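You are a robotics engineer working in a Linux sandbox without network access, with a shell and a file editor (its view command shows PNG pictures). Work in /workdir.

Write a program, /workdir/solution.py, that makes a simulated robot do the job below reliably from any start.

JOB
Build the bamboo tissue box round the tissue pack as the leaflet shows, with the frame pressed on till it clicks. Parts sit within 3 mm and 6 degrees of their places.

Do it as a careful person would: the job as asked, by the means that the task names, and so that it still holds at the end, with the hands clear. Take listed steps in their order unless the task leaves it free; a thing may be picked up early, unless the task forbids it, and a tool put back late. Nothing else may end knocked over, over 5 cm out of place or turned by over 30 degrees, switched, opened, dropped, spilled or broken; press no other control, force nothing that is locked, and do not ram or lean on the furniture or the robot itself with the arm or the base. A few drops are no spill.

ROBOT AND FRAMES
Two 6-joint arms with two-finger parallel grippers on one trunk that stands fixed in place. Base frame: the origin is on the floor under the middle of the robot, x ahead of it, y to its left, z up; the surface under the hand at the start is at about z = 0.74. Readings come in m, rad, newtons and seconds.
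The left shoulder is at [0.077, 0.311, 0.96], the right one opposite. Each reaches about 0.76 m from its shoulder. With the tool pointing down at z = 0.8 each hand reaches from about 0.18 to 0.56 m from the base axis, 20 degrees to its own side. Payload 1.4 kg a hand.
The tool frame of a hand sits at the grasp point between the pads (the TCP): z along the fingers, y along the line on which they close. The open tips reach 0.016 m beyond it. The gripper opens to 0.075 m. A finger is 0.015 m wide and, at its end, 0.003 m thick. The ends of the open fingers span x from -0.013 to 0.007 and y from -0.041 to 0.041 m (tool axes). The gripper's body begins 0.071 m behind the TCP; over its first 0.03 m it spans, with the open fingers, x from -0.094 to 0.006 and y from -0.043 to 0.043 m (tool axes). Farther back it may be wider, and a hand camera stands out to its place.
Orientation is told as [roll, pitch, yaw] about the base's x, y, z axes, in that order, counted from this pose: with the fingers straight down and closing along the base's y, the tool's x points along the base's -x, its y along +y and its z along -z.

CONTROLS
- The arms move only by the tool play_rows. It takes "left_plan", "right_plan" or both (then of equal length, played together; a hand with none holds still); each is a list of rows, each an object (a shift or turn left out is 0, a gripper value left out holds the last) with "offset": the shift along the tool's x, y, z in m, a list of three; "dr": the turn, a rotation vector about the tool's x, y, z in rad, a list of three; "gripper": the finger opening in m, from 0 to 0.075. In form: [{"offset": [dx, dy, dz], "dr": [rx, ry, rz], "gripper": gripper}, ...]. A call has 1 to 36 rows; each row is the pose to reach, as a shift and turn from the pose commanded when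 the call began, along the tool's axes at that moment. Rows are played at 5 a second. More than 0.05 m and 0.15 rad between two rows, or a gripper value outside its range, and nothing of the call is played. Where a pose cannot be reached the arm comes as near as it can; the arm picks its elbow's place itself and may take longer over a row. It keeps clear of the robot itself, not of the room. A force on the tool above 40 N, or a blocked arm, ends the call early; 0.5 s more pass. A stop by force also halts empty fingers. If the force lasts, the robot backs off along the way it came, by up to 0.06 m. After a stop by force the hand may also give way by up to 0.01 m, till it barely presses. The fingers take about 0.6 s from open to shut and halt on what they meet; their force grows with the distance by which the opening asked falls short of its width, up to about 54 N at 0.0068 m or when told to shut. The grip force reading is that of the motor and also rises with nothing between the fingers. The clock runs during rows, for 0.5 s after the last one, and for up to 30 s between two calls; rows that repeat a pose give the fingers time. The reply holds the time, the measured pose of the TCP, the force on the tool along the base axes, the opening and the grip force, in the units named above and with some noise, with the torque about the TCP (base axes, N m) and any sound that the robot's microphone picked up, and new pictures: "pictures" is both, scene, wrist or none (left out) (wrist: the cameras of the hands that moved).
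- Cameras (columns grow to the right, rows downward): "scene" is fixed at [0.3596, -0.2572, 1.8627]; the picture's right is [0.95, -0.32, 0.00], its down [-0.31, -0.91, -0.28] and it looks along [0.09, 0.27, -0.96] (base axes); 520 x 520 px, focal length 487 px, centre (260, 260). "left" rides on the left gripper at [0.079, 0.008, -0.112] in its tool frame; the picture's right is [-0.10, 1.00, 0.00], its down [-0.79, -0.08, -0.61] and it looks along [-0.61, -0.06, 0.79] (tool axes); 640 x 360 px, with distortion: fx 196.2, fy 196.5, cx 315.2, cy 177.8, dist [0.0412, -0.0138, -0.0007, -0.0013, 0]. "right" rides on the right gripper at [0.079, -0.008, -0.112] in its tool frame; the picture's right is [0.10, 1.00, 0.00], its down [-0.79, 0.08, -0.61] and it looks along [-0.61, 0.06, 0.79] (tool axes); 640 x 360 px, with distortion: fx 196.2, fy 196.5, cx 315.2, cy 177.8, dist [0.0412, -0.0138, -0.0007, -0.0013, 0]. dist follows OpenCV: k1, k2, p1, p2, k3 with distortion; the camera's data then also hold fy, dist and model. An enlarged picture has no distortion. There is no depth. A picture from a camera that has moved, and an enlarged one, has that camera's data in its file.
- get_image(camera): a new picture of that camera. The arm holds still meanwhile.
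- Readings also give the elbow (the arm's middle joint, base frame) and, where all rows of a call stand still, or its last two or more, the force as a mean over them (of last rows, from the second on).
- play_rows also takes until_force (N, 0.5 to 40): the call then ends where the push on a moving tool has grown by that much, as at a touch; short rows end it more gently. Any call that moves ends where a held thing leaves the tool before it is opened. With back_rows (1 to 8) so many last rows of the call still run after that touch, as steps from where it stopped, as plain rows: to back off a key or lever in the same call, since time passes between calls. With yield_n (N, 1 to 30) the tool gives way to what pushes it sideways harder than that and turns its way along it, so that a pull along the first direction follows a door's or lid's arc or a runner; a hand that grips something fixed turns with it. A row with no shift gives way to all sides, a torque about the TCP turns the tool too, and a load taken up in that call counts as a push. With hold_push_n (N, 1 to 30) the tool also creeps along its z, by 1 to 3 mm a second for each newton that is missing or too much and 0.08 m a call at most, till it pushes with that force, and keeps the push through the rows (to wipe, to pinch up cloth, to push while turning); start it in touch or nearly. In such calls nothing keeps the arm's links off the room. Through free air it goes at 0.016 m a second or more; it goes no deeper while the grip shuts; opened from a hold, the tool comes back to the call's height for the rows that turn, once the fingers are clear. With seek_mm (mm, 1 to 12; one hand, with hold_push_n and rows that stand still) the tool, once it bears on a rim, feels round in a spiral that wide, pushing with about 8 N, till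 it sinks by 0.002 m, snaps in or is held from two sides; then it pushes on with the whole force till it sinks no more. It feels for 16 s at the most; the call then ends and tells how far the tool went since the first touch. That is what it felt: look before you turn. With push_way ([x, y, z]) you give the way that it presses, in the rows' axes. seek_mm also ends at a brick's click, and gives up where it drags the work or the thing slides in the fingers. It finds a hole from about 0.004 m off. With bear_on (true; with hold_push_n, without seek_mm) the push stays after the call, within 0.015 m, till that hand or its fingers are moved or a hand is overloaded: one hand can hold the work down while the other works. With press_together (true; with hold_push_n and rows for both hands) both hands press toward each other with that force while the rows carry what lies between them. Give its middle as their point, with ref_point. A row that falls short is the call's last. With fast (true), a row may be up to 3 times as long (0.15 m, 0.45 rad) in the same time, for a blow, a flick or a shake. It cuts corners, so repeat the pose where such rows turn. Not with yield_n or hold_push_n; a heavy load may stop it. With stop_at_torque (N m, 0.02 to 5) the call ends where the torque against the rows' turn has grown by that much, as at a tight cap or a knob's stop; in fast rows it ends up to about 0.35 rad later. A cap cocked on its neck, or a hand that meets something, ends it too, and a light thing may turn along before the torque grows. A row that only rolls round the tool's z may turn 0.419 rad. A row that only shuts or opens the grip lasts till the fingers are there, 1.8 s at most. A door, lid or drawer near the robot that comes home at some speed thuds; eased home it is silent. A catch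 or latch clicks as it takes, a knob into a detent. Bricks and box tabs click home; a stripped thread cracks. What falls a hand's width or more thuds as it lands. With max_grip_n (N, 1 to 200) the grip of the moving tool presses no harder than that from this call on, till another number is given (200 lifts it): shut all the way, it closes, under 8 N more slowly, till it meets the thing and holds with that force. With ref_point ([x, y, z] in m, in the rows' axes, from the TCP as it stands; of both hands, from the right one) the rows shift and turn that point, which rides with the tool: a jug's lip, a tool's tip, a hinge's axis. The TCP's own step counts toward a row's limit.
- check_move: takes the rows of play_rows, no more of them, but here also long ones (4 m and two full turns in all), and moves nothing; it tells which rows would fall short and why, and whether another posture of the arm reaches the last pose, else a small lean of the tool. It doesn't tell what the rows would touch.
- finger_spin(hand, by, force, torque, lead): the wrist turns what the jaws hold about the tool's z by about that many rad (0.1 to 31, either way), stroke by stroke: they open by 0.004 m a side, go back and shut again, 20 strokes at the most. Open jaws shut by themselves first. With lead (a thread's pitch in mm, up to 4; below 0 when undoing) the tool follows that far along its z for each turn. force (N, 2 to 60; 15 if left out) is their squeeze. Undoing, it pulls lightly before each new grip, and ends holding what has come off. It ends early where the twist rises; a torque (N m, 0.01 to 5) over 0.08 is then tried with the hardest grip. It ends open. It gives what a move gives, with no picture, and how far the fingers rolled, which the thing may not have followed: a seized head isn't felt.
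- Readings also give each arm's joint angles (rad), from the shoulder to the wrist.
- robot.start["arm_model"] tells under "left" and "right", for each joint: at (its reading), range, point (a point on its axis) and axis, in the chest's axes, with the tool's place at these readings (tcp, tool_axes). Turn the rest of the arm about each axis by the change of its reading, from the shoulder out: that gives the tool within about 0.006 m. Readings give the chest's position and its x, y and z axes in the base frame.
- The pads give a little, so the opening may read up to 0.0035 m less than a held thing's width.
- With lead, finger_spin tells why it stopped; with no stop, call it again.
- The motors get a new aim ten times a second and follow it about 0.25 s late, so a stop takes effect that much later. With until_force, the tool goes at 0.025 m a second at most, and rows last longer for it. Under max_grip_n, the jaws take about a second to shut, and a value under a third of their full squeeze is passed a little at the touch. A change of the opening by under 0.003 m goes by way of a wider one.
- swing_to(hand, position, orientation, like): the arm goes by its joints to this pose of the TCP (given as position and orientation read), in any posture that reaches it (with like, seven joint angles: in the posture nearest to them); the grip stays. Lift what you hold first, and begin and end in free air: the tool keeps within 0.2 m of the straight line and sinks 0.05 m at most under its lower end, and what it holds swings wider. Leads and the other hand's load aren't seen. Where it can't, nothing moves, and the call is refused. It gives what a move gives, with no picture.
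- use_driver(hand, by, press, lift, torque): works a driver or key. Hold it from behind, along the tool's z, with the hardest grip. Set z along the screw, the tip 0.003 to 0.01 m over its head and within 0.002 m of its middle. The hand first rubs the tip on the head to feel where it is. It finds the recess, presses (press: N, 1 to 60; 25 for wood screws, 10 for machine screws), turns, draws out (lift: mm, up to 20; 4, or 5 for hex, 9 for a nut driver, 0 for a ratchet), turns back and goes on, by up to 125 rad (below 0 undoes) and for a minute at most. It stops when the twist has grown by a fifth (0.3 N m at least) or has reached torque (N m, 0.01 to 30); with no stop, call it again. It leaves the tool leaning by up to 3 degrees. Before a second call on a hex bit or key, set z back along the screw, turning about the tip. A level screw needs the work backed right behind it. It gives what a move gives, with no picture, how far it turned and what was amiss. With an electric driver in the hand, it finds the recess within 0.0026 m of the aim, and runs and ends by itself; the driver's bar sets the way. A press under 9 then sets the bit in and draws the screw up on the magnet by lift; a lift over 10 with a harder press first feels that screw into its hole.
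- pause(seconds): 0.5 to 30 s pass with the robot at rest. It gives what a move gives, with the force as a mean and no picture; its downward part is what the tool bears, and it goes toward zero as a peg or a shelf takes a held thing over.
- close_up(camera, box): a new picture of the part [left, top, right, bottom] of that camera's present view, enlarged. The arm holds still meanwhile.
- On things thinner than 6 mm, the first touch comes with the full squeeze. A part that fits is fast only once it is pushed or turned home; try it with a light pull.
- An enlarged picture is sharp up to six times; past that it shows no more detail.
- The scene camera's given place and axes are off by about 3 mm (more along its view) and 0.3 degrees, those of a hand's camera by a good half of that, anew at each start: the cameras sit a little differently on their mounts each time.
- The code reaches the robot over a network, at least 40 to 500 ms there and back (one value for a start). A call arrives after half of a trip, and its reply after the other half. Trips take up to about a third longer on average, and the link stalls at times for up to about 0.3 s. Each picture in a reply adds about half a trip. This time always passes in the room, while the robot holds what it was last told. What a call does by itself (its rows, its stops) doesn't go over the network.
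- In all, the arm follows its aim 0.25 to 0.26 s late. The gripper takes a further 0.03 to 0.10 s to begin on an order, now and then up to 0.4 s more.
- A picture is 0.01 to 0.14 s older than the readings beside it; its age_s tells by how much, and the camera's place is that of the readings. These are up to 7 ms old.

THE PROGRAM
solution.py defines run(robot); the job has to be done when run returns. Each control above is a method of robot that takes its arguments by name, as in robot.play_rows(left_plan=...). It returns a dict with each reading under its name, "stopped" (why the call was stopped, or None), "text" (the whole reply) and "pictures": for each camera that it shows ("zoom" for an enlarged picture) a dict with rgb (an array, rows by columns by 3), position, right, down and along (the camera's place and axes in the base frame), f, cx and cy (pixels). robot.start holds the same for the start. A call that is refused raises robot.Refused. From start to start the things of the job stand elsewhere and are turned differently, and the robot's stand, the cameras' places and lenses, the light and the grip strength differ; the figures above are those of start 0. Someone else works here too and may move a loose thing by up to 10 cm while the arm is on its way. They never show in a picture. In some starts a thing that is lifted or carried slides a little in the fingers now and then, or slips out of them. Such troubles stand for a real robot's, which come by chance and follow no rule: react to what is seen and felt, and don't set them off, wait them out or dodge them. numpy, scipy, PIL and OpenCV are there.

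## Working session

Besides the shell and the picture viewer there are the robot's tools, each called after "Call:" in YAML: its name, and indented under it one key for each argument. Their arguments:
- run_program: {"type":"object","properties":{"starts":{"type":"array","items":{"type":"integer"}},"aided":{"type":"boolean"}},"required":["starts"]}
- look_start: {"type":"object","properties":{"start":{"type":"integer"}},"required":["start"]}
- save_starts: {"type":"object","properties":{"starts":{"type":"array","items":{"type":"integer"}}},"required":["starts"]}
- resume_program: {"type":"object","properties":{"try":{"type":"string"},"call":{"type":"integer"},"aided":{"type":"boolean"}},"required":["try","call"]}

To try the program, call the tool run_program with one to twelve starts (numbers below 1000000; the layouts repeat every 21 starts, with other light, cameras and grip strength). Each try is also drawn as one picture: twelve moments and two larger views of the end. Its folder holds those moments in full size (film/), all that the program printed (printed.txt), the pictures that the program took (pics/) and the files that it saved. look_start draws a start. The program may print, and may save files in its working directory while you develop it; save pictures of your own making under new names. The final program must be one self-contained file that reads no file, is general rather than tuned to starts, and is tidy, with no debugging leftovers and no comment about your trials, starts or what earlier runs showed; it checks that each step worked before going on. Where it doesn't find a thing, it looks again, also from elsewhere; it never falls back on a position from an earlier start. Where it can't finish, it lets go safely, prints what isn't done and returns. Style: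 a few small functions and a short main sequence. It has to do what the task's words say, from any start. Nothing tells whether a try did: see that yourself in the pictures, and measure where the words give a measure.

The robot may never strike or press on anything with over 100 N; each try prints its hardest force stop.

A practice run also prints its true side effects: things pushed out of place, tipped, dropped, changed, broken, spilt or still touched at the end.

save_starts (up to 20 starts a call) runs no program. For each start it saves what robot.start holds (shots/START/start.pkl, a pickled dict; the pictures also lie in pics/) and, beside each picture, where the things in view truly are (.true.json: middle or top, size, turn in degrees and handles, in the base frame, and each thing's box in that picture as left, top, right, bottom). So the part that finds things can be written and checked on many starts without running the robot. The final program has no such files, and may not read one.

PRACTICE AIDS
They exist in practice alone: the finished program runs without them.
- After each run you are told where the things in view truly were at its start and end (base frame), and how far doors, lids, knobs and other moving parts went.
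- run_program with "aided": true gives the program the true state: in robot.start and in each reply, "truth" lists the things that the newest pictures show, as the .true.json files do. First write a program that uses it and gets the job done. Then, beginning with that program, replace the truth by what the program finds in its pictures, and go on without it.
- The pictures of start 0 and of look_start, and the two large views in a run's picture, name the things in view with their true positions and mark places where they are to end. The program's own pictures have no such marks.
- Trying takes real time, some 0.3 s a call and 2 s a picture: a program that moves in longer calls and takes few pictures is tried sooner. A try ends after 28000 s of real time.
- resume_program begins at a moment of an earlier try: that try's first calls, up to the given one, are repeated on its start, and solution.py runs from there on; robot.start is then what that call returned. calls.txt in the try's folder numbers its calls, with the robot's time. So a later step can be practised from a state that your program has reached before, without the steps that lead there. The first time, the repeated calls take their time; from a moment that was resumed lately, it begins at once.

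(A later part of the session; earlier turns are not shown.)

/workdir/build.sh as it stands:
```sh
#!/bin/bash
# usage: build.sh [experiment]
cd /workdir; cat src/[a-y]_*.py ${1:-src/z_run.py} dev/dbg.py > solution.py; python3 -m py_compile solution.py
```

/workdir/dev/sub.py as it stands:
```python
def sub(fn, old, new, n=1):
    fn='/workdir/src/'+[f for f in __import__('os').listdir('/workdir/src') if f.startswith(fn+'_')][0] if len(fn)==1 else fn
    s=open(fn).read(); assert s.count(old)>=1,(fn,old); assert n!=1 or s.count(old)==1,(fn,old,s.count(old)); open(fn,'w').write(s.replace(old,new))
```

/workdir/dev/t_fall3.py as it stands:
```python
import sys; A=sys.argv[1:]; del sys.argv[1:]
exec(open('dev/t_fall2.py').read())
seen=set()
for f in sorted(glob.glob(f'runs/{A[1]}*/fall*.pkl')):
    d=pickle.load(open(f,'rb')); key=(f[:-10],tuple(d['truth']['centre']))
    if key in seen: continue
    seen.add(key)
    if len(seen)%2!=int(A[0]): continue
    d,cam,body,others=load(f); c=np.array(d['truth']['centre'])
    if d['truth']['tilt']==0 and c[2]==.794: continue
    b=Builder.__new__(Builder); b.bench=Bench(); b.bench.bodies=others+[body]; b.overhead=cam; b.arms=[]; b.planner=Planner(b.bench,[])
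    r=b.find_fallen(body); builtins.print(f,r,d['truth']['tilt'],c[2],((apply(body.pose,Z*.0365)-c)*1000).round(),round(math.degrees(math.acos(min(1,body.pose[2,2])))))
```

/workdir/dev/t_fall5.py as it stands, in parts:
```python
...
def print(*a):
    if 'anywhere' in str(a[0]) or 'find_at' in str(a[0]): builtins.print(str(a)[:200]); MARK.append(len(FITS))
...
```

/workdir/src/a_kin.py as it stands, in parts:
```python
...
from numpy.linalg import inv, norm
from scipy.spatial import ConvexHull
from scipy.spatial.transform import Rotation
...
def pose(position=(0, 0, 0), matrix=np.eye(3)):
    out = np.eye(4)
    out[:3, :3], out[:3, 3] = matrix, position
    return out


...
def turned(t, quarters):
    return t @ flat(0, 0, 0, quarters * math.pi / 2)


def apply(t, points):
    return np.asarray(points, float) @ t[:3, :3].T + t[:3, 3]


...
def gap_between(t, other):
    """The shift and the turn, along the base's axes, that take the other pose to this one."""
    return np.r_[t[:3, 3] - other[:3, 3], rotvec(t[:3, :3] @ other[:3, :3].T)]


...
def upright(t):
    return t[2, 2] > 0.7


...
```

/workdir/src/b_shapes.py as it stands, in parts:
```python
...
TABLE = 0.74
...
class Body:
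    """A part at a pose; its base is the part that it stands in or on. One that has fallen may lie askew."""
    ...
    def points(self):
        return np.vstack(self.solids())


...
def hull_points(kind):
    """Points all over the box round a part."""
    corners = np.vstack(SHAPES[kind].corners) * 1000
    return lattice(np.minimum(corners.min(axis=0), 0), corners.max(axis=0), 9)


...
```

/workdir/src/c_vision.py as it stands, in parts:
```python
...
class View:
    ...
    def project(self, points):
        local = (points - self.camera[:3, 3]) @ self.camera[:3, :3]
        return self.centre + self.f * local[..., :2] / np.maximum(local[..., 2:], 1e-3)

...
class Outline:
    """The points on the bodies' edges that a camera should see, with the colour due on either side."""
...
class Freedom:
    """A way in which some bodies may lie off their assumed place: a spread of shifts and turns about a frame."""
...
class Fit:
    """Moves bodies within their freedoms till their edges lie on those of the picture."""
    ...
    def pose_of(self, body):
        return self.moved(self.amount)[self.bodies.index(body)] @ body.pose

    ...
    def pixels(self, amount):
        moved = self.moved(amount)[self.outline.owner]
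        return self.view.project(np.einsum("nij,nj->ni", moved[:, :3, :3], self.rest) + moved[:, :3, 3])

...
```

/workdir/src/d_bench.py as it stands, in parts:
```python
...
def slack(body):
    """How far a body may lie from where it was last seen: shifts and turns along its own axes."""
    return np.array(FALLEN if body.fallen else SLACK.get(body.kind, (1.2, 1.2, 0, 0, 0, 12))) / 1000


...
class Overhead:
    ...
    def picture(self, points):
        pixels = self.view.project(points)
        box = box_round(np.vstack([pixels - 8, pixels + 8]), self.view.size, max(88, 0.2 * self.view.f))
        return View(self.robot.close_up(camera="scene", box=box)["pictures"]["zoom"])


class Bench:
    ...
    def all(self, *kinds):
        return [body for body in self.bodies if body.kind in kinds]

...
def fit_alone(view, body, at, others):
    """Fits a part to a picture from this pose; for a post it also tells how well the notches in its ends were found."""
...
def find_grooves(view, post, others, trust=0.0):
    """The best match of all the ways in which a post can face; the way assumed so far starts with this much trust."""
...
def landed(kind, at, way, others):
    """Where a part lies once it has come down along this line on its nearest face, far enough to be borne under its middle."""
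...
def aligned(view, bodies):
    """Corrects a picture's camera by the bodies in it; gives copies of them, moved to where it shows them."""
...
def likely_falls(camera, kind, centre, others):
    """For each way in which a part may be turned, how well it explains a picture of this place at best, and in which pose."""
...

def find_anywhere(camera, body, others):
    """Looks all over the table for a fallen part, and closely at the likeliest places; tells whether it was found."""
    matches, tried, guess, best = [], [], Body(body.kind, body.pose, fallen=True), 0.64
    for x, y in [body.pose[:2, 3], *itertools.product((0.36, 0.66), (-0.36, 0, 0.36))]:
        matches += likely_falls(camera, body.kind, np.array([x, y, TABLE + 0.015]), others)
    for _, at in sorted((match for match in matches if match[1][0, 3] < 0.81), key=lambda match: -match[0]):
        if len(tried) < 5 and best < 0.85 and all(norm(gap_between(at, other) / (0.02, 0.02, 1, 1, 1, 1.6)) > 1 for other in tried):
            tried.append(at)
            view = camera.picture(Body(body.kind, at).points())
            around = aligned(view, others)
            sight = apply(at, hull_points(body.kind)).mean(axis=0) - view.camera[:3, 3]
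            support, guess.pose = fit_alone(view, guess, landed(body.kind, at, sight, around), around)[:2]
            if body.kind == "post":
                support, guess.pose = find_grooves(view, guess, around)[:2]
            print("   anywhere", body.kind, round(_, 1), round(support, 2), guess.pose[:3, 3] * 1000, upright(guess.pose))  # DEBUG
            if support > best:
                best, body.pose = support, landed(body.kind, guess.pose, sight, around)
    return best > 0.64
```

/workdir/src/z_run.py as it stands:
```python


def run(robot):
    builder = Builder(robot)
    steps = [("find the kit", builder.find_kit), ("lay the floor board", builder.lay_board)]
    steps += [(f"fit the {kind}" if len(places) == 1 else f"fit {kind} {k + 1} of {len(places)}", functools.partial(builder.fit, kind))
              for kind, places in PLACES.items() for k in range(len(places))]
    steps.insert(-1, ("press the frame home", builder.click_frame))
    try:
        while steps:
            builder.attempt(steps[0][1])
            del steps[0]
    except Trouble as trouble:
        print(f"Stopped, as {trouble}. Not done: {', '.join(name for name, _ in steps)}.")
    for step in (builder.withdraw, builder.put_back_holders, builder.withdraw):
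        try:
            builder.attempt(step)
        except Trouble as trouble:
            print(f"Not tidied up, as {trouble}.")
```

View /tmp/a.jpg

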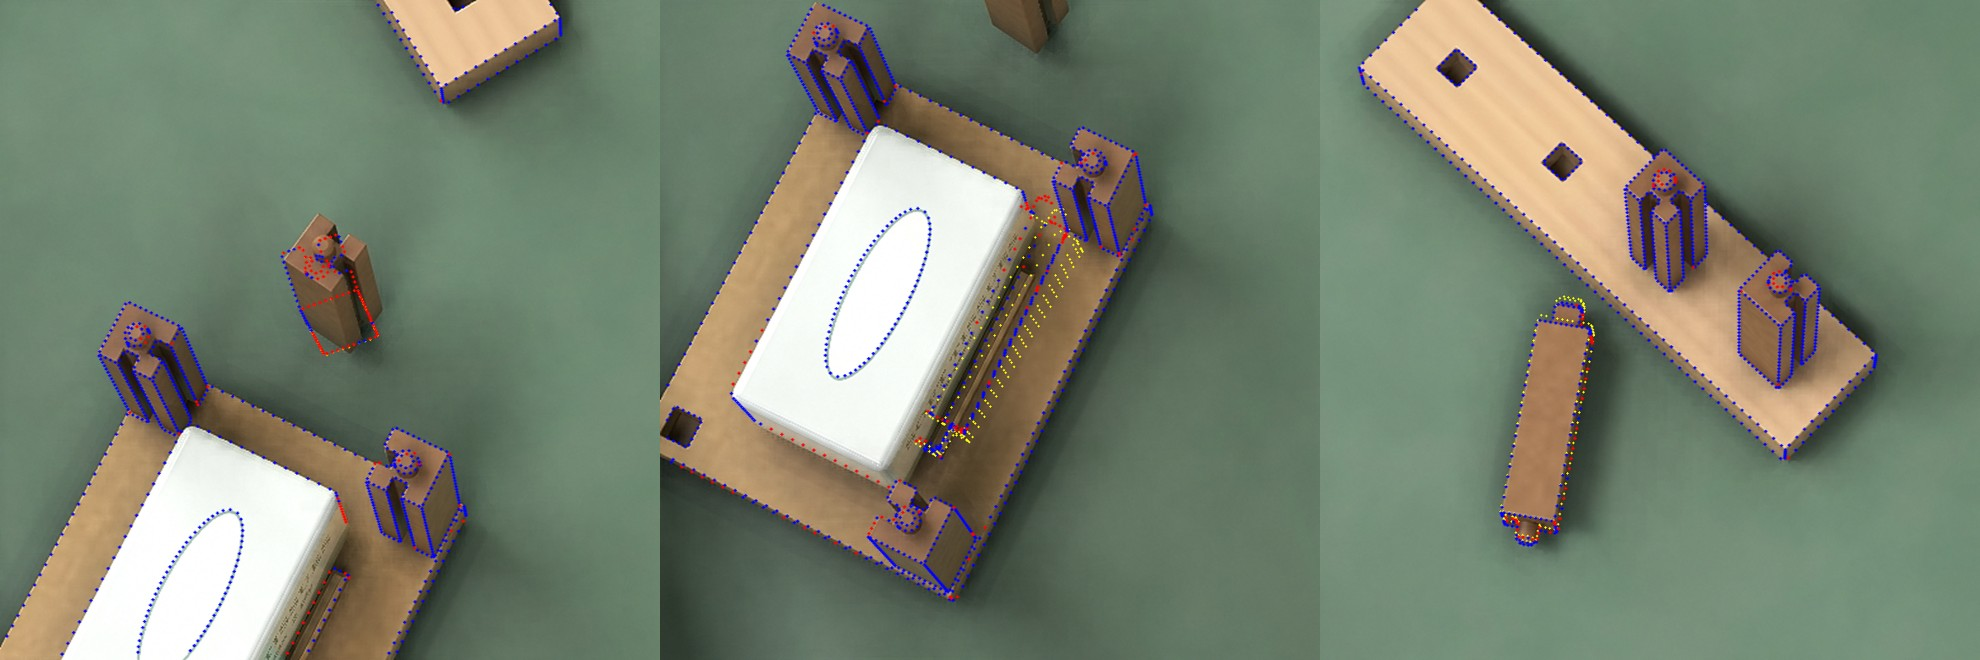

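```bash
cd /workdir && export OMP_NUM_THREADS=1 OPENBLAS_NUM_THREADS=1 && head -30 src/a_kin.py && grep -n "def turned" -A4 src/*.py && cat dev/lib.py dev/sub.py && python3 - <<'EOF'
exec(open('dev/sub.py').read())
s=open('src/d_bench.py').read()
i=s.index('def find_anywhere')
s=s[:i]+'''def examine(camera, kind, at, others):
    """Looks closely at a likely pose of a fallen part; gives the share of its own edges found, and where it then lies."""
    view = camera.picture(Body(kind, at).points())
    others, sight = aligned(view, others), apply(at, hull_points(kind)).mean(axis=0) - view.camera[:3, 3]
    guess, quarters = Body(kind, at, fallen=True), (0, 0.33, 0.67) if kind == "post" and upright(at) else (0,)
    matches = [fit_alone(view, guess, landed(kind, turned(at, quarter), sight, others), others) for quarter in quarters]
    guess.pose = max(matches, key=lambda match: match.support).pose
    if kind == "post":
        guess.pose = find_grooves(view, guess, others).pose
    fit = Fit(view, [guess] + others, [Freedom([guess], guess.pose, slack(guess) / 4)])
    own = KDTree(view.project(Outline(view, others).points)).query(fit.pixels(fit.amount))[0] > 5
    print("   anywhere", kind, round(fit.support(guess), 2), round(fit.support(guess, among=own), 2), guess.pose[:3, 3] * 1000, upright(guess.pose))  # DEBUG
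    return fit.support(guess, among=own), landed(kind, fit.pose_of(guess), sight, others)


def find_anywhere(camera, body, others):
    """Looks all over the table for a fallen part, and closely at the likeliest places; tells whether it was found."""
    matches, tried, best = [], [], 0.64
    for x, y in [body.pose[:2, 3], *itertools.product((0.36, 0.66), (-0.36, 0, 0.36))]:
        matches += likely_falls(camera, body.kind, np.array([x, y, TABLE + 0.015]), others)
    for _, at in sorted((match for match in matches if match[1][0, 3] < 0.81), key=lambda match: -match[0]):
        if len(tried) < 6 and best < 0.85 and all(norm(gap_between(at, other) / (0.02, 0.02, 1, 1, 1, 1.6)) > 1 for other in tried):
            tried.append(at)
            support, at = examine(camera, body.kind, at, others)
            if support > best:
                best, body.pose = support, at
    return best > 0.64
'''
open('src/d_bench.py','w').write(s)
sub('a','import ConvexHull','import ConvexHull, KDTree')
EOF
sed -i 's/^seen=set()/seen=set()\ndef print(*a):\n    if "anywhere" in str(a[0]): builtins.print(*a)/' dev/t_fall3.py
(python3 dev/t_fall3.py 0 035 > /tmp/o1 2>&1 & python3 dev/t_fall3.py 1 035 > /tmp/o2 2>&1; wait; cat /tmp/o1 /tmp/o2)
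```

```text
import contextlib
import functools
import itertools
import math
from collections import namedtuple

import cv2
import numpy as np
from numpy.linalg import inv, norm
from scipy.spatial import ConvexHull
from scipy.spatial.transform import Rotation

# ---------------------------------------------------------------- poses

X, Y, Z = np.eye(3)
DOWN = np.diag([-1.0, 1.0, -1.0])


def rot(vector):
    return cv2.Rodrigues(np.asarray(vector, float))[0]


def rotvec(matrix):
    return Rotation.from_matrix(matrix[:3, :3]).as_rotvec()


def pose(position=(0, 0, 0), matrix=np.eye(3)):
    out = np.eye(4)
    out[:3, :3], out[:3, 3] = matrix, position
    return out
src/a_kin.py:37:def turned(t, quarters):
src/a_kin.py-38-    return t @ flat(0, 0, 0, quarters * math.pi / 2)
src/a_kin.py-39-
src/a_kin.py-40-
src/a_kin.py-41-def apply(t, points):
import sys,json,pickle,glob,time,os
sys.path[:0]=['/workdir']
from util import *
for _f in sorted(glob.glob('/workdir/src/[a-y]_*.py')): exec(compile(open(_f).read(),_f,'exec'))
np.set_printoptions(precision=3,suppress=True,linewidth=170)
def loadpic(p):
    c=json.load(open(p.replace('.png','.json'))); c={k:(np.array(v) if isinstance(v,list) else v) for k,v in c.items()}
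    c['rgb']=np.array(Image.open(p).convert('RGB'))
    if 'dist' in c:
        K=np.array([[c['f'],0,c['cx']-.5],[0,c['fy'],c['cy']-.5],[0,0,1]]);K2=K.copy();K2[1,1]=c['f']
        c['rgb']=cv2.undistort(c['rgb'],K,c['dist'],None,K2)
    return c
def draw(fit,s=2,prior=False):
    im=cv2.resize(fit.view.rgb,None,fx=s,fy=s,interpolation=cv2.INTER_CUBIC)
    if len(fit.rest)==0: return im
    if prior:
        for p in fit.pixels(fit.amount*0): cv2.circle(im,tuple(((p+.5)*s-.5).round().astype(int)),1,(255,255,0),-1)
    for p,f in zip(fit.pixels(fit.amount),fit.found):
        cv2.circle(im,tuple((((p+.5)*s-.5)*16).round().astype(int)),14,(0,0,255) if f>.5 else (255,0,0),-1,cv2.LINE_AA,4)
    return im
KIND={'floor board':'board','grooved post':'post','short panel':'short','long panel':'long','tissue pack':'pack','press plate':'plate','slotted lid':'lid','box frame':'frame','post stand':'stand','panel rack':'rack'}
def truebodies(th,postyaw=0):
    o=[]
    for t in th:
        if t['name'] not in KIND: continue
        k=KIND[t['name']]; z=t['foot_top_z'][0]+(.01 if k=='post' else 0)
        o.append(Body(k,flat(*t['centre'][:2],z,math.radians(t['yaw']+(postyaw if k=='post' else 0)))))
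    return o
def truth(i): return json.load(open(f'/workdir/shots/{i}/pics/000_scene.true.json'))['things']
def sub(fn, old, new, n=1):
    fn='/workdir/src/'+[f for f in __import__('os').listdir('/workdir/src') if f.startswith(fn+'_')][0] if len(fn)==1 else fn
    s=open(fn).read(); assert s.count(old)>=1,(fn,old); assert n!=1 or s.count(old)==1,(fn,old,s.count(old)); open(fn,'w').write(s.replace(old,new))
   anywhere post 0.62 0.65 [303.75  -41.467 775.911] False
   anywhere post 0.95 0.95 [375.464  94.251 737.136] True
runs/035_start0/fall04.pkl True 0 0.786 [5. 2. 1.] 0
   anywhere post 0.65 0.63 [377.715 204.429 750.911] False
   anywhere post 0.64 0.65 [446.477 194.7   745.811] False
   anywhere post 0.35 0.0 [472.115 194.864 768.633] False
   anywhere post 0.42 0.14 [358.301 -11.311 768.436] False
   anywhere post 0.34 0.34 [410.747 196.338 757.501] True
   anywhere post 0.41 0.27 [466.694 254.624 766.412] False
runs/035_start1/fall02.pkl True 109 0.761 [  0.   5. -11.] 90
   anywhere post 0.88 0.88 [382.898 149.674 760.463] False
runs/035_start10/fall04.pkl True 90 0.75 [-6. -5.  0.] 90
   anywhere post 0.94 0.94 [417.98  473.53  760.033] False
runs/035_start11/fall04.pkl True 103 0.759 [ 3.  5. -9.] 90
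   anywhere post 0.92 0.92 [493.306 109.008 755.629] False
runs/035_start2/fall04.pkl True 104 0.762 [  5.   3. -12.] 90
   anywhere post 0.9 0.9 [492.607 280.967 737.488] True
runs/035_start4/fall03.pkl True 0 0.786 [  0. -10.   1.] 0
   anywhere post 0.82 0.82 [453.094 317.944 764.981] False
   anywhere post 0.36 0.36 [828.011  65.588 745.469] False
   anywhere post 0.49 0.49 [809.968 218.234 749.601] True
   anywhere post 0.56 0.56 [840.629 289.95  748.996] False
   anywhere post 0.22 0.22 [829.831  64.018 752.344] False
   anywhere post 0.37 0.37 [819.266  -5.482 745.974] False
runs/035_start5/fall01.pkl True 90 0.768 [3. 2. 0.] 90
   anywhere post 0.57 0.13 [349.553 -16.205 779.553] False
   anywhere post 0.37 0.22 [446.363 280.756 759.584] False
   anywhere post 0.44 0.23 [333.139 -40.694 772.472] False
   anywhere post 0.34 0.17 [447.695 240.257 773.011] False
   anywhere post 0.46 0.37 [440.213 262.859 766.26 ] True
   anywhere post 0.3 0.0 [428.663 147.963 764.403] False
runs/035_start6/fall05.pkl False 12 0.796 [-4.  4.  9.] 0
   anywhere post 0.92 0.92 [401.728  98.511 745.363] False
runs/035_start7/fall05.pkl True 90 0.75 [-5. -8.  0.] 90
   anywhere post 0.89 0.91 [389.327 304.686 757.645] False
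runs/035_start9/fall03.pkl True 100 0.756 [-7.  3. -6.] 90
   anywhere post 0.96 0.96 [454.176 443.186 745.08 ] False
runs/035_start0/fall01.pkl True 90 0.75 [5. 4. 0.] 90
   anywhere post 0.96 0.97 [388.261 302.622 745.336] False
runs/035_start0/fall03.pkl True 90 0.75 [5. 3. 0.] 90
runs/035_start10/fall03.pkl True 0 0.786 [ -9. -12.   1.] 0
   anywhere post 0.82 0.82 [560.807 121.403 746.667] False
   anywhere post 0.82 0.82 [560.806 121.382 746.648] False
   anywhere post 0.28 0.28 [550.346 111.36  752.289] True
   anywhere post 0.28 0.28 [550.727 112.433 752.237] True
   anywhere post 0.4 0.4 [548.626  75.332 757.837] True
   anywhere post 0.54 0.18 [305.633 -60.296 776.764] False
runs/035_start2/fall03.pkl True 90 0.75 [6. 3. 0.] 90
   anywhere post 0.89 0.87 [491.267 111.43  762.125] False
runs/035_start2/fall05.pkl True 90 0.768 [5. 3. 0.] 90
   anywhere post 0.86 0.86 [403.9   116.103 741.453] False
runs/035_start3/fall02.pkl True 90 0.75 [3. 3. 0.] 90
   anywhere post 0.7 0.7 [489.876 321.479 747.791] False
   anywhere post 0.34 0.34 [468.736 300.559 755.54 ] True
   anywhere post 0.3 0.3 [446.229 285.902 753.878] True
   anywhere post 0.31 0.18 [302.074 -62.386 765.383] False
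   anywhere post 0.35 0.35 [436.871 276.711 756.219] True
   anywhere post 0.43 0.43 [800.732 210.753 753.512] False
runs/035_start4/fall02.pkl True 90 0.75 [ 0. -9.  0.] 90
   anywhere post 0.91 0.92 [494.171 230.193 741.272] True
runs/035_start4/fall06.pkl True 0 0.787 [-0. -9. -0.] 0
runs/035_start5/fall07.pkl True 90 0.768 [ 2.  2. -0.] 90
   anywhere post 0.87 0.87 [315.918 121.852 747.796] False
runs/035_start6/fall03.pkl True 90 0.75 [-3. -5.  0.] 90
   anywhere post 0.92 0.92 [478.354 314.048 748.003] False
runs/035_start7/fall01.pkl True 100 0.756 [-2. -8. -6.] 90
   anywhere post 0.92 0.95 [322.221  89.987 755.182] False
runs/035_start7/fall03.pkl True 98 0.755 [-4. -8. -5.] 90
   anywhere post 0.94 0.94 [444.801 178.    742.903] False
runs/035_start8/fall04.pkl True 90 0.75 [ 3. -2.  0.] 90
```

```bash
cd /workdir && ./build.sh dev/e18.py && cat dev/sum.sh dev/rec.sh
```

```text
for d in runs/$1_*; do echo "${d#runs/} snap=$(grep -c 'heard.*snap' $d/out.txt) press=$(grep -c ^PRESS $d/out.txt) tows=$(grep -c '^TOW' $d/out.txt)/$(grep -c '^   at.*rack' $d/out.txt) $(grep -h '^TROUBLE\|^Stopped\|no click\|Not tid\|Trace' $d/out.txt | cut -c9-60 | uniq -c | tr -s ' ' | tr '\n' ';')"; done
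#!/bin/bash
# recovery log of a run dir: from DROP on
python3 - $1/out.txt <<'PY'
import sys,re
out='';prev=''
for l in open(sys.argv[1]):
    l=re.sub(r' +',' ',l.strip())
    if l.startswith('====='): l='\n'+l[6:]+':'
    elif l.startswith('find_at'): v=eval(l[l.index('['):]); l=f'at{max(v)}'
    elif l.startswith('#'):
        m=re.search(r"heard: [a-z ]*",l); l=m[0] if m else ('STOP' if 'stopped in' in l else '')
    elif l.startswith('look'): prev=l[:7]; l=''
    elif l.startswith('SEATED'): l='S'+('' if 'True' in l else 'x')+l[l.index('['):]
    elif l.startswith('TROUBLE'): l=f'«{prev[4:]} {l[12:]}»'
    elif not re.match('DROP|FALL|HOME|STANDUP|Stopped|PULL|TOW|Trace|PRESS|SHIFTED|CLEAR|RAKE|Not tid|.*Error',l): l=''
    if l: out+=l+' '
print(out)
PY
```

Call:
run_program:
  starts: [9,10,11,12,13,14,15,16,17,18,19,20]
  aided: true

```text
start 9: the program ran to its end; ended at 1132 s after 556 calls; force stops 0; side effects: none; picture: runs/036_start9/film.png
truly, at the start (base frame, m): floor board middle [0.519, 0.055, 0.751], turned -9.0 degrees; grooved post middle [0.39, 0.372, 0.794], turned -108.0 degrees; grooved post middle [0.373, 0.32, 0.794], turned -18.0 degrees; grooved post middle [0.356, 0.268, 0.794], turned -18.0 degrees; grooved post middle [0.339, 0.216, 0.794], turned 72.0 degrees; short panel middle [0.469, -0.148, 0.783], turned -93.0 degrees; short panel middle [0.511, -0.15, 0.783], turned -93.0 degrees; long panel middle [0.553, -0.152, 0.783], turned -93.0 degrees; long panel middle [0.595, -0.154, 0.783], turned -93.0 degrees; tissue pack middle [0.703, 0.236, 0.765], turned -89.0 degrees; press plate middle [0.669, 0.443, 0.745], turned 174.0 degrees; slotted lid middle [0.566, 0.249, 0.747], turned 65.0 degrees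; box frame middle [0.486, -0.352, 0.746], turned -141.0 degrees; post stand middle [0.364, 0.294, 0.749], turned -108.0 degrees; panel rack middle [0.532, -0.151, 0.75], turned -93.0 degrees
truly, at the end (base frame, m): floor board middle [0.308, -0.003, 0.751], turned 45.0 degrees; grooved post middle [0.319, 0.077, 0.792], turned 44.0 degrees; grooved post middle [0.372, 0.305, 0.804], turned -14.0 degrees; grooved post middle [0.387, 0.007, 0.792], turned -45.0 degrees; grooved post middle [0.296, -0.083, 0.792], turned -135.0 degrees; short panel middle [0.469, -0.148, 0.783], turned -93.0 degrees; short panel middle [0.511, -0.15, 0.783], turned -93.0 degrees; long panel middle [0.553, -0.152, 0.783], turned -93.0 degrees; long panel middle [0.595, -0.154, 0.783], turned -93.0 degrees; tissue pack middle [0.309, -0.003, 0.781], turned 45.0 degrees; press plate middle [0.669, 0.443, 0.745], turned 174.0 degrees; slotted lid middle [0.566, 0.249, 0.747], turned 65.0 degrees; box frame middle [0.486, -0.352, 0.746], turned -141.0 degrees

start 10: the program ran to its end; ended at 721 s after 426 calls; force stops 0; side effects: none; picture: runs/036_start10/film.png
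truly, at the start (base frame, m): floor board middle [0.36, 0.062, 0.751], turned -177.0 degrees; grooved post middle [0.37, 0.327, 0.794], turned -65.0 degrees; grooved post middle [0.393, 0.277, 0.794], turned 25.0 degrees; grooved post middle [0.416, 0.227, 0.794], turned 25.0 degrees; grooved post middle [0.439, 0.177, 0.794], turned 115.0 degrees; short panel middle [0.452, -0.095, 0.783], turned -90.0 degrees; short panel middle [0.494, -0.095, 0.783], turned -90.0 degrees; long panel middle [0.536, -0.095, 0.783], turned -90.0 degrees; long panel middle [0.578, -0.095, 0.783], turned -90.0 degrees; tissue pack middle [0.6, 0.29, 0.765], turned -84.0 degrees; press plate middle [0.643, 0.446, 0.745], turned 46.0 degrees; slotted lid middle [0.552, 0.065, 0.747], turned -105.0 degrees; box frame middle [0.486, -0.278, 0.746], turned 83.0 degrees; post stand middle [0.405, 0.252, 0.749], turned -65.0 degrees; panel rack middle [0.515, -0.095, 0.75], turned -90.0 degrees
truly, at the end (base frame, m): floor board middle [0.308, 0.006, 0.751], turned -135.0 degrees; grooved post middle [0.297, -0.074, 0.792], turned -135.0 degrees; grooved post middle [0.389, 0.017, 0.792], turned -45.0 degrees; grooved post middle [0.319, 0.086, 0.792], turned 45.0 degrees; grooved post middle [0.228, -0.004, 0.792], turned 135.0 degrees; short panel middle [0.452, -0.095, 0.783], turned -90.0 degrees; short panel middle [0.494, -0.095, 0.783], turned -90.0 degrees; long panel middle [0.536, -0.095, 0.783], turned -90.0 degrees; long panel middle [0.578, -0.095, 0.783], turned -90.0 degrees; tissue pack middle [0.309, 0.007, 0.781], turned 45.0 degrees; press plate middle [0.643, 0.446, 0.745], turned 46.0 degrees; slotted lid middle [0.552, 0.065, 0.747], turned -105.0 degrees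; box frame middle [0.486, -0.278, 0.746], turned 83.0 degrees

start 11: the program ran to its end; ended at 503 s after 301 calls; force stops 0; side effects: none; picture: runs/036_start11/film.png
truly, at the start (base frame, m): floor board middle [0.372, 0.042, 0.751], turned 107.0 degrees; grooved post middle [0.398, 0.44, 0.794], turned -95.0 degrees; grooved post middle [0.393, 0.385, 0.794], turned -5.0 degrees; grooved post middle [0.388, 0.33, 0.794], turned -5.0 degrees; grooved post middle [0.384, 0.275, 0.794], turned 85.0 degrees; short panel middle [0.501, -0.084, 0.783], turned -85.0 degrees; short panel middle [0.543, -0.08, 0.783], turned -85.0 degrees; long panel middle [0.584, -0.076, 0.783], turned -85.0 degrees; long panel middle [0.626, -0.073, 0.783], turned -85.0 degrees; tissue pack middle [0.527, 0.404, 0.765], turned -11.0 degrees; press plate middle [0.686, 0.436, 0.745], turned 125.0 degrees; slotted lid middle [0.557, 0.188, 0.747], turned -13.0 degrees; box frame middle [0.607, -0.268, 0.746], turned -162.0 degrees; post stand middle [0.391, 0.357, 0.749], turned -95.0 degrees; panel rack middle [0.564, -0.078, 0.75], turned -85.0 degrees
truly, at the end (base frame, m): floor board middle [0.304, -0.005, 0.751], turned -135.0 degrees; grooved post middle [0.224, -0.015, 0.792], turned 134.0 degrees; grooved post middle [0.315, 0.075, 0.792], turned 45.0 degrees; grooved post middle [0.384, 0.006, 0.792], turned -46.0 degrees; grooved post middle [0.293, -0.084, 0.792], turned -135.0 degrees; short panel middle [0.501, -0.084, 0.783], turned -85.0 degrees; short panel middle [0.543, -0.08, 0.783], turned -85.0 degrees; long panel middle [0.584, -0.076, 0.783], turned -85.0 degrees; long panel middle [0.626, -0.073, 0.783], turned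 -85.0 degrees; tissue pack middle [0.304, -0.004, 0.781], turned 45.0 degrees; press plate middle [0.686, 0.436, 0.745], turned 125.0 degrees; slotted lid middle [0.557, 0.188, 0.747], turned -13.0 degrees; box frame middle [0.607, -0.268, 0.746], turned -162.0 degrees

start 12: the program ran to its end; ended at 1329 s after 828 calls; force stops 0; side effects: none; picture: runs/036_start12/film.png
truly, at the start (base frame, m): floor board middle [0.322, -0.024, 0.751], turned 163.0 degrees; grooved post middle [0.49, 0.313, 0.794], turned -75.0 degrees; grooved post middle [0.504, 0.26, 0.794], turned 15.0 degrees; grooved post middle [0.518, 0.206, 0.794], turned 15.0 degrees; grooved post middle [0.532, 0.153, 0.794], turned 105.0 degrees; short panel middle [0.488, -0.199, 0.783], turned -88.0 degrees; short panel middle [0.53, -0.197, 0.783], turned -88.0 degrees; long panel middle [0.572, -0.195, 0.783], turned -88.0 degrees; long panel middle [0.614, -0.194, 0.783], turned -88.0 degrees; tissue pack middle [0.665, 0.329, 0.765], turned 145.0 degrees; press plate middle [0.503, 0.452, 0.745], turned 81.0 degrees; slotted lid middle [0.621, 0.013, 0.747], turned -101.0 degrees; box frame middle [0.614, -0.364, 0.746], turned -84.0 degrees; panel rack middle [0.551, -0.196, 0.75], turned -88.0 degrees; post stand middle [0.511, 0.233, 0.749], turned -75.0 degrees
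truly, at the end (base frame, m): floor board middle [0.298, 0.006, 0.751], turned -135.0 degrees; grooved post middle [0.287, -0.074, 0.792], turned -135.0 degrees; grooved post middle [0.377, 0.016, 0.792], turned -45.0 degrees; grooved post middle [0.308, 0.085, 0.792], turned 45.0 degrees; grooved post middle [0.489, 0.313, 0.794], turned -166.0 degrees; short panel middle [0.488, -0.199, 0.783], turned -88.0 degrees; short panel middle [0.53, -0.197, 0.783], turned -88.0 degrees; long panel middle [0.572, -0.195, 0.783], turned -88.0 degrees; long panel middle [0.614, -0.194, 0.783], turned -88.0 degrees; tissue pack middle [0.297, 0.005, 0.781], turned 45.0 degrees; press plate middle [0.503, 0.452, 0.745], turned 81.0 degrees; slotted lid middle [0.621, 0.013, 0.747], turned -101.0 degrees; box frame middle [0.614, -0.364, 0.746], turned -84.0 degrees

start 13: the program ran to its end; ended at 605 s after 333 calls; force stops 0; side effects: none; picture: runs/036_start13/film.png
truly, at the start (base frame, m): floor board middle [0.468, -0.092, 0.751], turned 14.0 degrees; grooved post middle [0.456, 0.193, 0.794], turned -58.0 degrees; grooved post middle [0.485, 0.146, 0.794], turned 32.0 degrees; grooved post middle [0.514, 0.099, 0.794], turned 32.0 degrees; grooved post middle [0.542, 0.052, 0.794], turned 122.0 degrees; short panel middle [0.435, -0.258, 0.783], turned -87.0 degrees; short panel middle [0.477, -0.255, 0.783], turned -87.0 degrees; long panel middle [0.519, -0.253, 0.783], turned -87.0 degrees; long panel middle [0.561, -0.251, 0.783], turned -87.0 degrees; tissue pack middle [0.383, 0.368, 0.765], turned 2.0 degrees; press plate middle [0.724, 0.08, 0.745], turned -92.0 degrees; slotted lid middle [0.71, 0.363, 0.747], turned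 -59.0 degrees; box frame middle [0.57, -0.418, 0.746], turned -15.0 degrees; panel rack middle [0.498, -0.254, 0.75], turned -87.0 degrees; post stand middle [0.499, 0.123, 0.749], turned -58.0 degrees
truly, at the end (base frame, m): floor board middle [0.303, -0.001, 0.751], turned 45.0 degrees; grooved post middle [0.293, -0.081, 0.792], turned -135.0 degrees; grooved post middle [0.383, 0.01, 0.792], turned -45.0 degrees; grooved post middle [0.313, 0.079, 0.792], turned 45.0 degrees; grooved post middle [0.223, -0.011, 0.792], turned 135.0 degrees; short panel middle [0.435, -0.258, 0.783], turned -87.0 degrees; short panel middle [0.477, -0.255, 0.783], turned -87.0 degrees; long panel middle [0.519, -0.253, 0.783], turned -87.0 degrees; long panel middle [0.561, -0.251, 0.783], turned -87.0 degrees; tissue pack middle [0.303, -0.001, 0.781], turned 45.0 degrees; press plate middle [0.636, 0.125, 0.745], turned -100.0 degrees; slotted lid middle [0.71, 0.363, 0.747], turned -59.0 degrees; box frame middle [0.57, -0.418, 0.746], turned -15.0 degrees

start 14: the program ran to its end; ended at 781 s after 447 calls; force stops 0; side effects: none; picture: runs/036_start14/film.png
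truly, at the start (base frame, m): floor board middle [0.385, -0.03, 0.751], turned 101.0 degrees; grooved post middle [0.465, 0.427, 0.794], turned -90.0 degrees; grooved post middle [0.465, 0.372, 0.794], turned 0.0 degrees; grooved post middle [0.465, 0.317, 0.794], turned 0.0 degrees; grooved post middle [0.465, 0.262, 0.794], turned 90.0 degrees; short panel middle [0.537, -0.106, 0.783], turned -60.0 degrees; short panel middle [0.574, -0.085, 0.783], turned -60.0 degrees; long panel middle [0.61, -0.064, 0.783], turned -60.0 degrees; long panel middle [0.647, -0.043, 0.783], turned -60.0 degrees; tissue pack middle [0.422, 0.159, 0.765], turned 140.0 degrees; press plate middle [0.546, 0.309, 0.745], turned 88.0 degrees; slotted lid middle [0.649, 0.379, 0.747], turned -88.0 degrees; box frame middle [0.549, -0.305, 0.746], turned 20.0 degrees; panel rack middle [0.592, -0.074, 0.75], turned -60.0 degrees; post stand middle [0.465, 0.345, 0.749], turned -90.0 degrees
truly, at the end (base frame, m): floor board middle [0.296, 0.001, 0.751], turned -135.0 degrees; grooved post middle [0.285, -0.079, 0.792], turned -135.0 degrees; grooved post middle [0.376, 0.011, 0.792], turned -45.0 degrees; grooved post middle [0.307, 0.08, 0.792], turned 45.0 degrees; grooved post middle [0.216, -0.009, 0.792], turned 135.0 degrees; short panel middle [0.537, -0.106, 0.783], turned -60.0 degrees; short panel middle [0.574, -0.085, 0.783], turned -60.0 degrees; long panel middle [0.61, -0.064, 0.783], turned -60.0 degrees; long panel middle [0.647, -0.043, 0.783], turned -60.0 degrees; tissue pack middle [0.297, 0.0, 0.781], turned -135.0 degrees; press plate middle [0.546, 0.309, 0.745], turned 88.0 degrees; slotted lid middle [0.649, 0.379, 0.747], turned -88.0 degrees; box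 frame middle [0.549, -0.305, 0.746], turned 20.0 degrees

start 15: the program ran to its end; ended at 924 s after 426 calls; force stops 0; side effects: none; picture: runs/036_start15/film.png
truly, at the start (base frame, m): floor board middle [0.478, -0.103, 0.751], turned -151.0 degrees; grooved post middle [0.52, 0.195, 0.794], turned -78.0 degrees; grooved post middle [0.532, 0.141, 0.794], turned 12.0 degrees; grooved post middle [0.544, 0.087, 0.794], turned 12.0 degrees; grooved post middle [0.556, 0.034, 0.794], turned 102.0 degrees; short panel middle [0.394, -0.307, 0.783], turned -79.0 degrees; short panel middle [0.436, -0.298, 0.783], turned -79.0 degrees; long panel middle [0.477, -0.29, 0.783], turned -79.0 degrees; long panel middle [0.518, -0.282, 0.783], turned -79.0 degrees; tissue pack middle [0.678, -0.037, 0.765], turned 49.0 degrees; press plate middle [0.278, 0.019, 0.745], turned -54.0 degrees; slotted lid middle [0.752, 0.171, 0.747], turned -106.0 degrees; box frame middle [0.43, -0.457, 0.746], turned 177.0 degrees; panel rack middle [0.456, -0.294, 0.75], turned -79.0 degrees; post stand middle [0.538, 0.114, 0.749], turned -78.0 degrees
truly, at the end (base frame, m): floor board middle [0.294, 0.005, 0.751], turned -135.0 degrees; grooved post middle [0.284, -0.075, 0.792], turned -135.0 degrees; grooved post middle [0.374, 0.015, 0.792], turned -45.0 degrees; grooved post middle [0.305, 0.085, 0.792], turned 45.0 degrees; grooved post middle [0.215, -0.006, 0.792], turned 136.0 degrees; short panel middle [0.394, -0.307, 0.783], turned -79.0 degrees; short panel middle [0.436, -0.298, 0.783], turned -79.0 degrees; long panel middle [0.477, -0.29, 0.783], turned -79.0 degrees; long panel middle [0.518, -0.282, 0.783], turned -79.0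 degrees; tissue pack middle [0.295, 0.004, 0.781], turned 45.0 degrees; press plate middle [0.416, 0.204, 0.745], turned 60.0 degrees; slotted lid middle [0.667, 0.215, 0.747], turned -102.0 degrees; box frame middle [0.43, -0.457, 0.746], turned 177.0 degrees

start 16: the program ran to its end; ended at 691 s after 389 calls; force stops 0; side effects: none; picture: runs/036_start16/film.png
truly, at the start (base frame, m): floor board middle [0.581, 0.128, 0.751], turned 157.0 degrees; grooved post middle [0.463, 0.452, 0.794], turned -99.0 degrees; grooved post middle [0.455, 0.398, 0.794], turned -9.0 degrees; grooved post middle [0.447, 0.344, 0.794], turned -9.0 degrees; grooved post middle [0.439, 0.289, 0.794], turned 81.0 degrees; short panel middle [0.463, -0.08, 0.783], turned -91.0 degrees; short panel middle [0.505, -0.081, 0.783], turned -91.0 degrees; long panel middle [0.547, -0.081, 0.783], turned -91.0 degrees; long panel middle [0.589, -0.082, 0.783], turned -91.0 degrees; tissue pack middle [0.415, 0.186, 0.765], turned -85.0 degrees; press plate middle [0.711, 0.362, 0.745], turned 24.0 degrees; slotted lid middle [0.76, 0.052, 0.747], turned 97.0 degrees; box frame middle [0.567, -0.287, 0.746], turned 94.0 degrees; post stand middle [0.451, 0.371, 0.749], turned -99.0 degrees; panel rack middle [0.526, -0.081, 0.75], turned -91.0 degrees
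truly, at the end (base frame, m): floor board middle [0.297, -0.005, 0.751], turned 45.0 degrees; grooved post middle [0.218, -0.016, 0.792], turned 135.0 degrees; grooved post middle [0.308, 0.075, 0.792], turned 45.0 degrees; grooved post middle [0.377, 0.006, 0.792], turned -45.0 degrees; grooved post middle [0.287, -0.085, 0.792], turned -135.0 degrees; short panel middle [0.463, -0.08, 0.783], turned -91.0 degrees; short panel middle [0.505, -0.081, 0.783], turned -91.0 degrees; long panel middle [0.547, -0.082, 0.783], turned -91.0 degrees; long panel middle [0.589, -0.082, 0.783], turned -91.0 degrees; tissue pack middle [0.297, -0.005, 0.781], turned 45.0 degrees; press plate middle [0.711, 0.362, 0.745], turned 24.0 degrees; slotted lid middle [0.673, 0.075, 0.747], turned 97.0 degrees; box frame middle [0.567, -0.287, 0.746], turned 94.0 degrees

start 17: the program ran to its end; ended at 1375 s after 616 calls; force stops 0; side effects: none; picture: runs/036_start17/film.png
truly, at the start (base frame, m): floor board middle [0.619, -0.023, 0.751], turned 118.0 degrees; grooved post middle [0.457, 0.354, 0.794], turned -110.0 degrees; grooved post middle [0.439, 0.302, 0.794], turned -20.0 degrees; grooved post middle [0.42, 0.25, 0.794], turned -20.0 degrees; grooved post middle [0.402, 0.198, 0.794], turned 70.0 degrees; short panel middle [0.451, -0.218, 0.783], turned -94.0 degrees; short panel middle [0.492, -0.221, 0.783], turned -94.0 degrees; long panel middle [0.534, -0.224, 0.783], turned -94.0 degrees; long panel middle [0.576, -0.228, 0.783], turned -94.0 degrees; tissue pack middle [0.565, 0.184, 0.765], turned 135.0 degrees; press plate middle [0.678, 0.44, 0.745], turned -180.0 degrees; slotted lid middle [0.71, 0.16, 0.747], turned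 93.0 degrees; box frame middle [0.477, -0.422, 0.746], turned 19.0 degrees; panel rack middle [0.513, -0.223, 0.75], turned -94.0 degrees; post stand middle [0.429, 0.276, 0.749], turned -110.0 degrees
truly, at the end (base frame, m): floor board middle [0.302, 0.009, 0.751], turned -135.0 degrees; grooved post middle [0.313, 0.088, 0.792], turned 45.0 degrees; grooved post middle [0.422, 0.259, 0.768], turned -21.0 degrees; grooved post middle [0.382, 0.02, 0.792], turned -44.0 degrees; grooved post middle [0.292, -0.071, 0.792], turned -135.0 degrees; short panel middle [0.451, -0.218, 0.783], turned -94.0 degrees; short panel middle [0.492, -0.221, 0.783], turned -94.0 degrees; long panel middle [0.534, -0.224, 0.783], turned -94.0 degrees; long panel middle [0.576, -0.228, 0.783], turned -94.0 degrees; tissue pack middle [0.301, 0.007, 0.781], turned 45.0 degrees; press plate middle [0.678, 0.44, 0.745], turned -180.0 degrees; slotted lid middle [0.71, 0.16, 0.747], turned 93.0 degrees; box frame middle [0.477, -0.422, 0.746], turned 19.0 degrees

start 18: the program ran to its end; ended at 676 s after 368 calls; force stops 0; side effects: none; picture: runs/036_start18/film.png
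truly, at the start (base frame, m): floor board middle [0.46, 0.102, 0.751], turned 74.0 degrees; grooved post middle [0.496, 0.41, 0.794], turned -87.0 degrees; grooved post middle [0.499, 0.355, 0.794], turned 3.0 degrees; grooved post middle [0.502, 0.3, 0.794], turned 3.0 degrees; grooved post middle [0.506, 0.245, 0.794], turned 93.0 degrees; short panel middle [0.452, -0.095, 0.783], turned -90.0 degrees; short panel middle [0.494, -0.095, 0.783], turned -90.0 degrees; long panel middle [0.536, -0.095, 0.783], turned -90.0 degrees; long panel middle [0.578, -0.095, 0.783], turned -90.0 degrees; tissue pack middle [0.683, 0.308, 0.765], turned -18.0 degrees; press plate middle [0.609, 0.494, 0.745], turned 78.0 degrees; slotted lid middle [0.664, 0.148, 0.747], turned 69.0 degrees; box frame middle [0.582, -0.296, 0.746], turned 143.0 degrees; panel rack middle [0.515, -0.095, 0.75], turned -90.0 degrees; post stand middle [0.501, 0.328, 0.749], turned -87.0 degrees
truly, at the end (base frame, m): floor board middle [0.304, 0.008, 0.751], turned 45.0 degrees; grooved post middle [0.294, -0.072, 0.792], turned -135.0 degrees; grooved post middle [0.384, 0.018, 0.792], turned -45.0 degrees; grooved post middle [0.314, 0.087, 0.792], turned 45.0 degrees; grooved post middle [0.224, -0.003, 0.792], turned 135.0 degrees; short panel middle [0.452, -0.095, 0.783], turned -90.0 degrees; short panel middle [0.494, -0.095, 0.783], turned -90.0 degrees; long panel middle [0.536, -0.095, 0.783], turned -90.0 degrees; long panel middle [0.578, -0.095, 0.783], turned -90.0 degrees; tissue pack middle [0.305, 0.008, 0.781], turned -135.0 degrees; press plate middle [0.609, 0.494, 0.745], turned 78.0 degrees; slotted lid middle [0.664, 0.148, 0.747], turned 69.0 degrees; box frame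 middle [0.582, -0.296, 0.746], turned 143.0 degrees

start 19: the program ran to its end; ended at 773 s after 438 calls; force stops 0; side effects: none; picture: runs/036_start19/film.png
truly, at the start (base frame, m): floor board middle [0.613, 0.123, 0.751], turned 107.0 degrees; grooved post middle [0.472, 0.428, 0.794], turned -87.0 degrees; grooved post middle [0.475, 0.373, 0.794], turned 3.0 degrees; grooved post middle [0.478, 0.318, 0.794], turned 3.0 degrees; grooved post middle [0.482, 0.263, 0.794], turned 93.0 degrees; short panel middle [0.47, -0.078, 0.783], turned -93.0 degrees; short panel middle [0.512, -0.08, 0.783], turned -93.0 degrees; long panel middle [0.554, -0.083, 0.783], turned -93.0 degrees; long panel middle [0.596, -0.085, 0.783], turned -93.0 degrees; tissue pack middle [0.455, 0.154, 0.765], turned -134.0 degrees; press plate middle [0.342, 0.485, 0.745], turned -37.0 degrees; slotted lid middle [0.631, 0.405, 0.747], turned 112.0 degrees; box frame middle [0.44, -0.299, 0.746], turned 38.0 degrees; panel rack middle [0.533, -0.082, 0.75], turned -93.0 degrees; post stand middle [0.477, 0.345, 0.749], turned -87.0 degrees
truly, at the end (base frame, m): floor board middle [0.303, -0.001, 0.751], turned 45.0 degrees; grooved post middle [0.383, 0.01, 0.792], turned -45.0 degrees; grooved post middle [0.314, 0.079, 0.792], turned 45.0 degrees; grooved post middle [0.293, -0.08, 0.792], turned -135.0 degrees; grooved post middle [0.223, -0.011, 0.792], turned 135.0 degrees; short panel middle [0.47, -0.078, 0.783], turned -93.0 degrees; short panel middle [0.512, -0.08, 0.783], turned -93.0 degrees; long panel middle [0.554, -0.083, 0.783], turned -93.0 degrees; long panel middle [0.596, -0.085, 0.783], turned -93.0 degrees; tissue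 pack middle [0.302, -0.001, 0.781], turned 45.0 degrees; press plate middle [0.342, 0.485, 0.745], turned -37.0 degrees; slotted lid middle [0.631, 0.405, 0.747], turned 112.0 degrees; box frame middle [0.44, -0.299, 0.746], turned 38.0 degrees

start 20: the program ran to its end; ended at 856 s after 394 calls; force stops 0; side effects: none; picture: runs/036_start20/film.png
truly, at the start (base frame, m): floor board middle [0.555, 0.115, 0.751], turned 175.0 degrees; grooved post middle [0.414, 0.321, 0.794], turned -97.0 degrees; grooved post middle [0.407, 0.266, 0.794], turned -7.0 degrees; grooved post middle [0.4, 0.212, 0.794], turned -7.0 degrees; grooved post middle [0.393, 0.157, 0.794], turned 83.0 degrees; short panel middle [0.464, -0.118, 0.783], turned -95.0 degrees; short panel middle [0.506, -0.122, 0.783], turned -95.0 degrees; long panel middle [0.548, -0.125, 0.783], turned -95.0 degrees; long panel middle [0.59, -0.129, 0.783], turned -95.0 degrees; tissue pack middle [0.694, -0.008, 0.765], turned -1.0 degrees; press plate middle [0.591, 0.352, 0.745], turned -179.0 degrees; slotted lid middle [0.761, 0.178, 0.747], turned -89.0 degrees; box frame middle [0.477, -0.349, 0.746], turned 21.0 degrees; panel rack middle [0.527, -0.124, 0.75], turned -95.0 degrees; post stand middle [0.403, 0.239, 0.749], turned -97.0 degrees
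truly, at the end (base frame, m): floor board middle [0.308, -0.001, 0.751], turned -135.0 degrees; grooved post middle [0.228, -0.013, 0.792], turned 136.0 degrees; grooved post middle [0.318, 0.078, 0.792], turned 47.0 degrees; grooved post middle [0.388, 0.01, 0.792], turned -44.0 degrees; grooved post middle [0.298, -0.082, 0.792], turned -134.0 degrees; short panel middle [0.464, -0.118, 0.783], turned -95.0 degrees; short panel middle [0.506, -0.122, 0.783], turned -95.0 degrees; long panel middle [0.548, -0.125, 0.783], turned -95.0 degrees; long panel middle [0.59, -0.129, 0.783], turned -95.0 degrees; tissue pack middle [0.309, -0.002, 0.781], turned 45.0 degrees; press plate middle [0.591, 0.352, 0.745], turned -179.0 degrees; slotted lid middle [0.761, 0.178, 0.747], turned -89.0 degrees; box frame middle [0.477, -0.349, 0.746], turned 21.0 degrees
```

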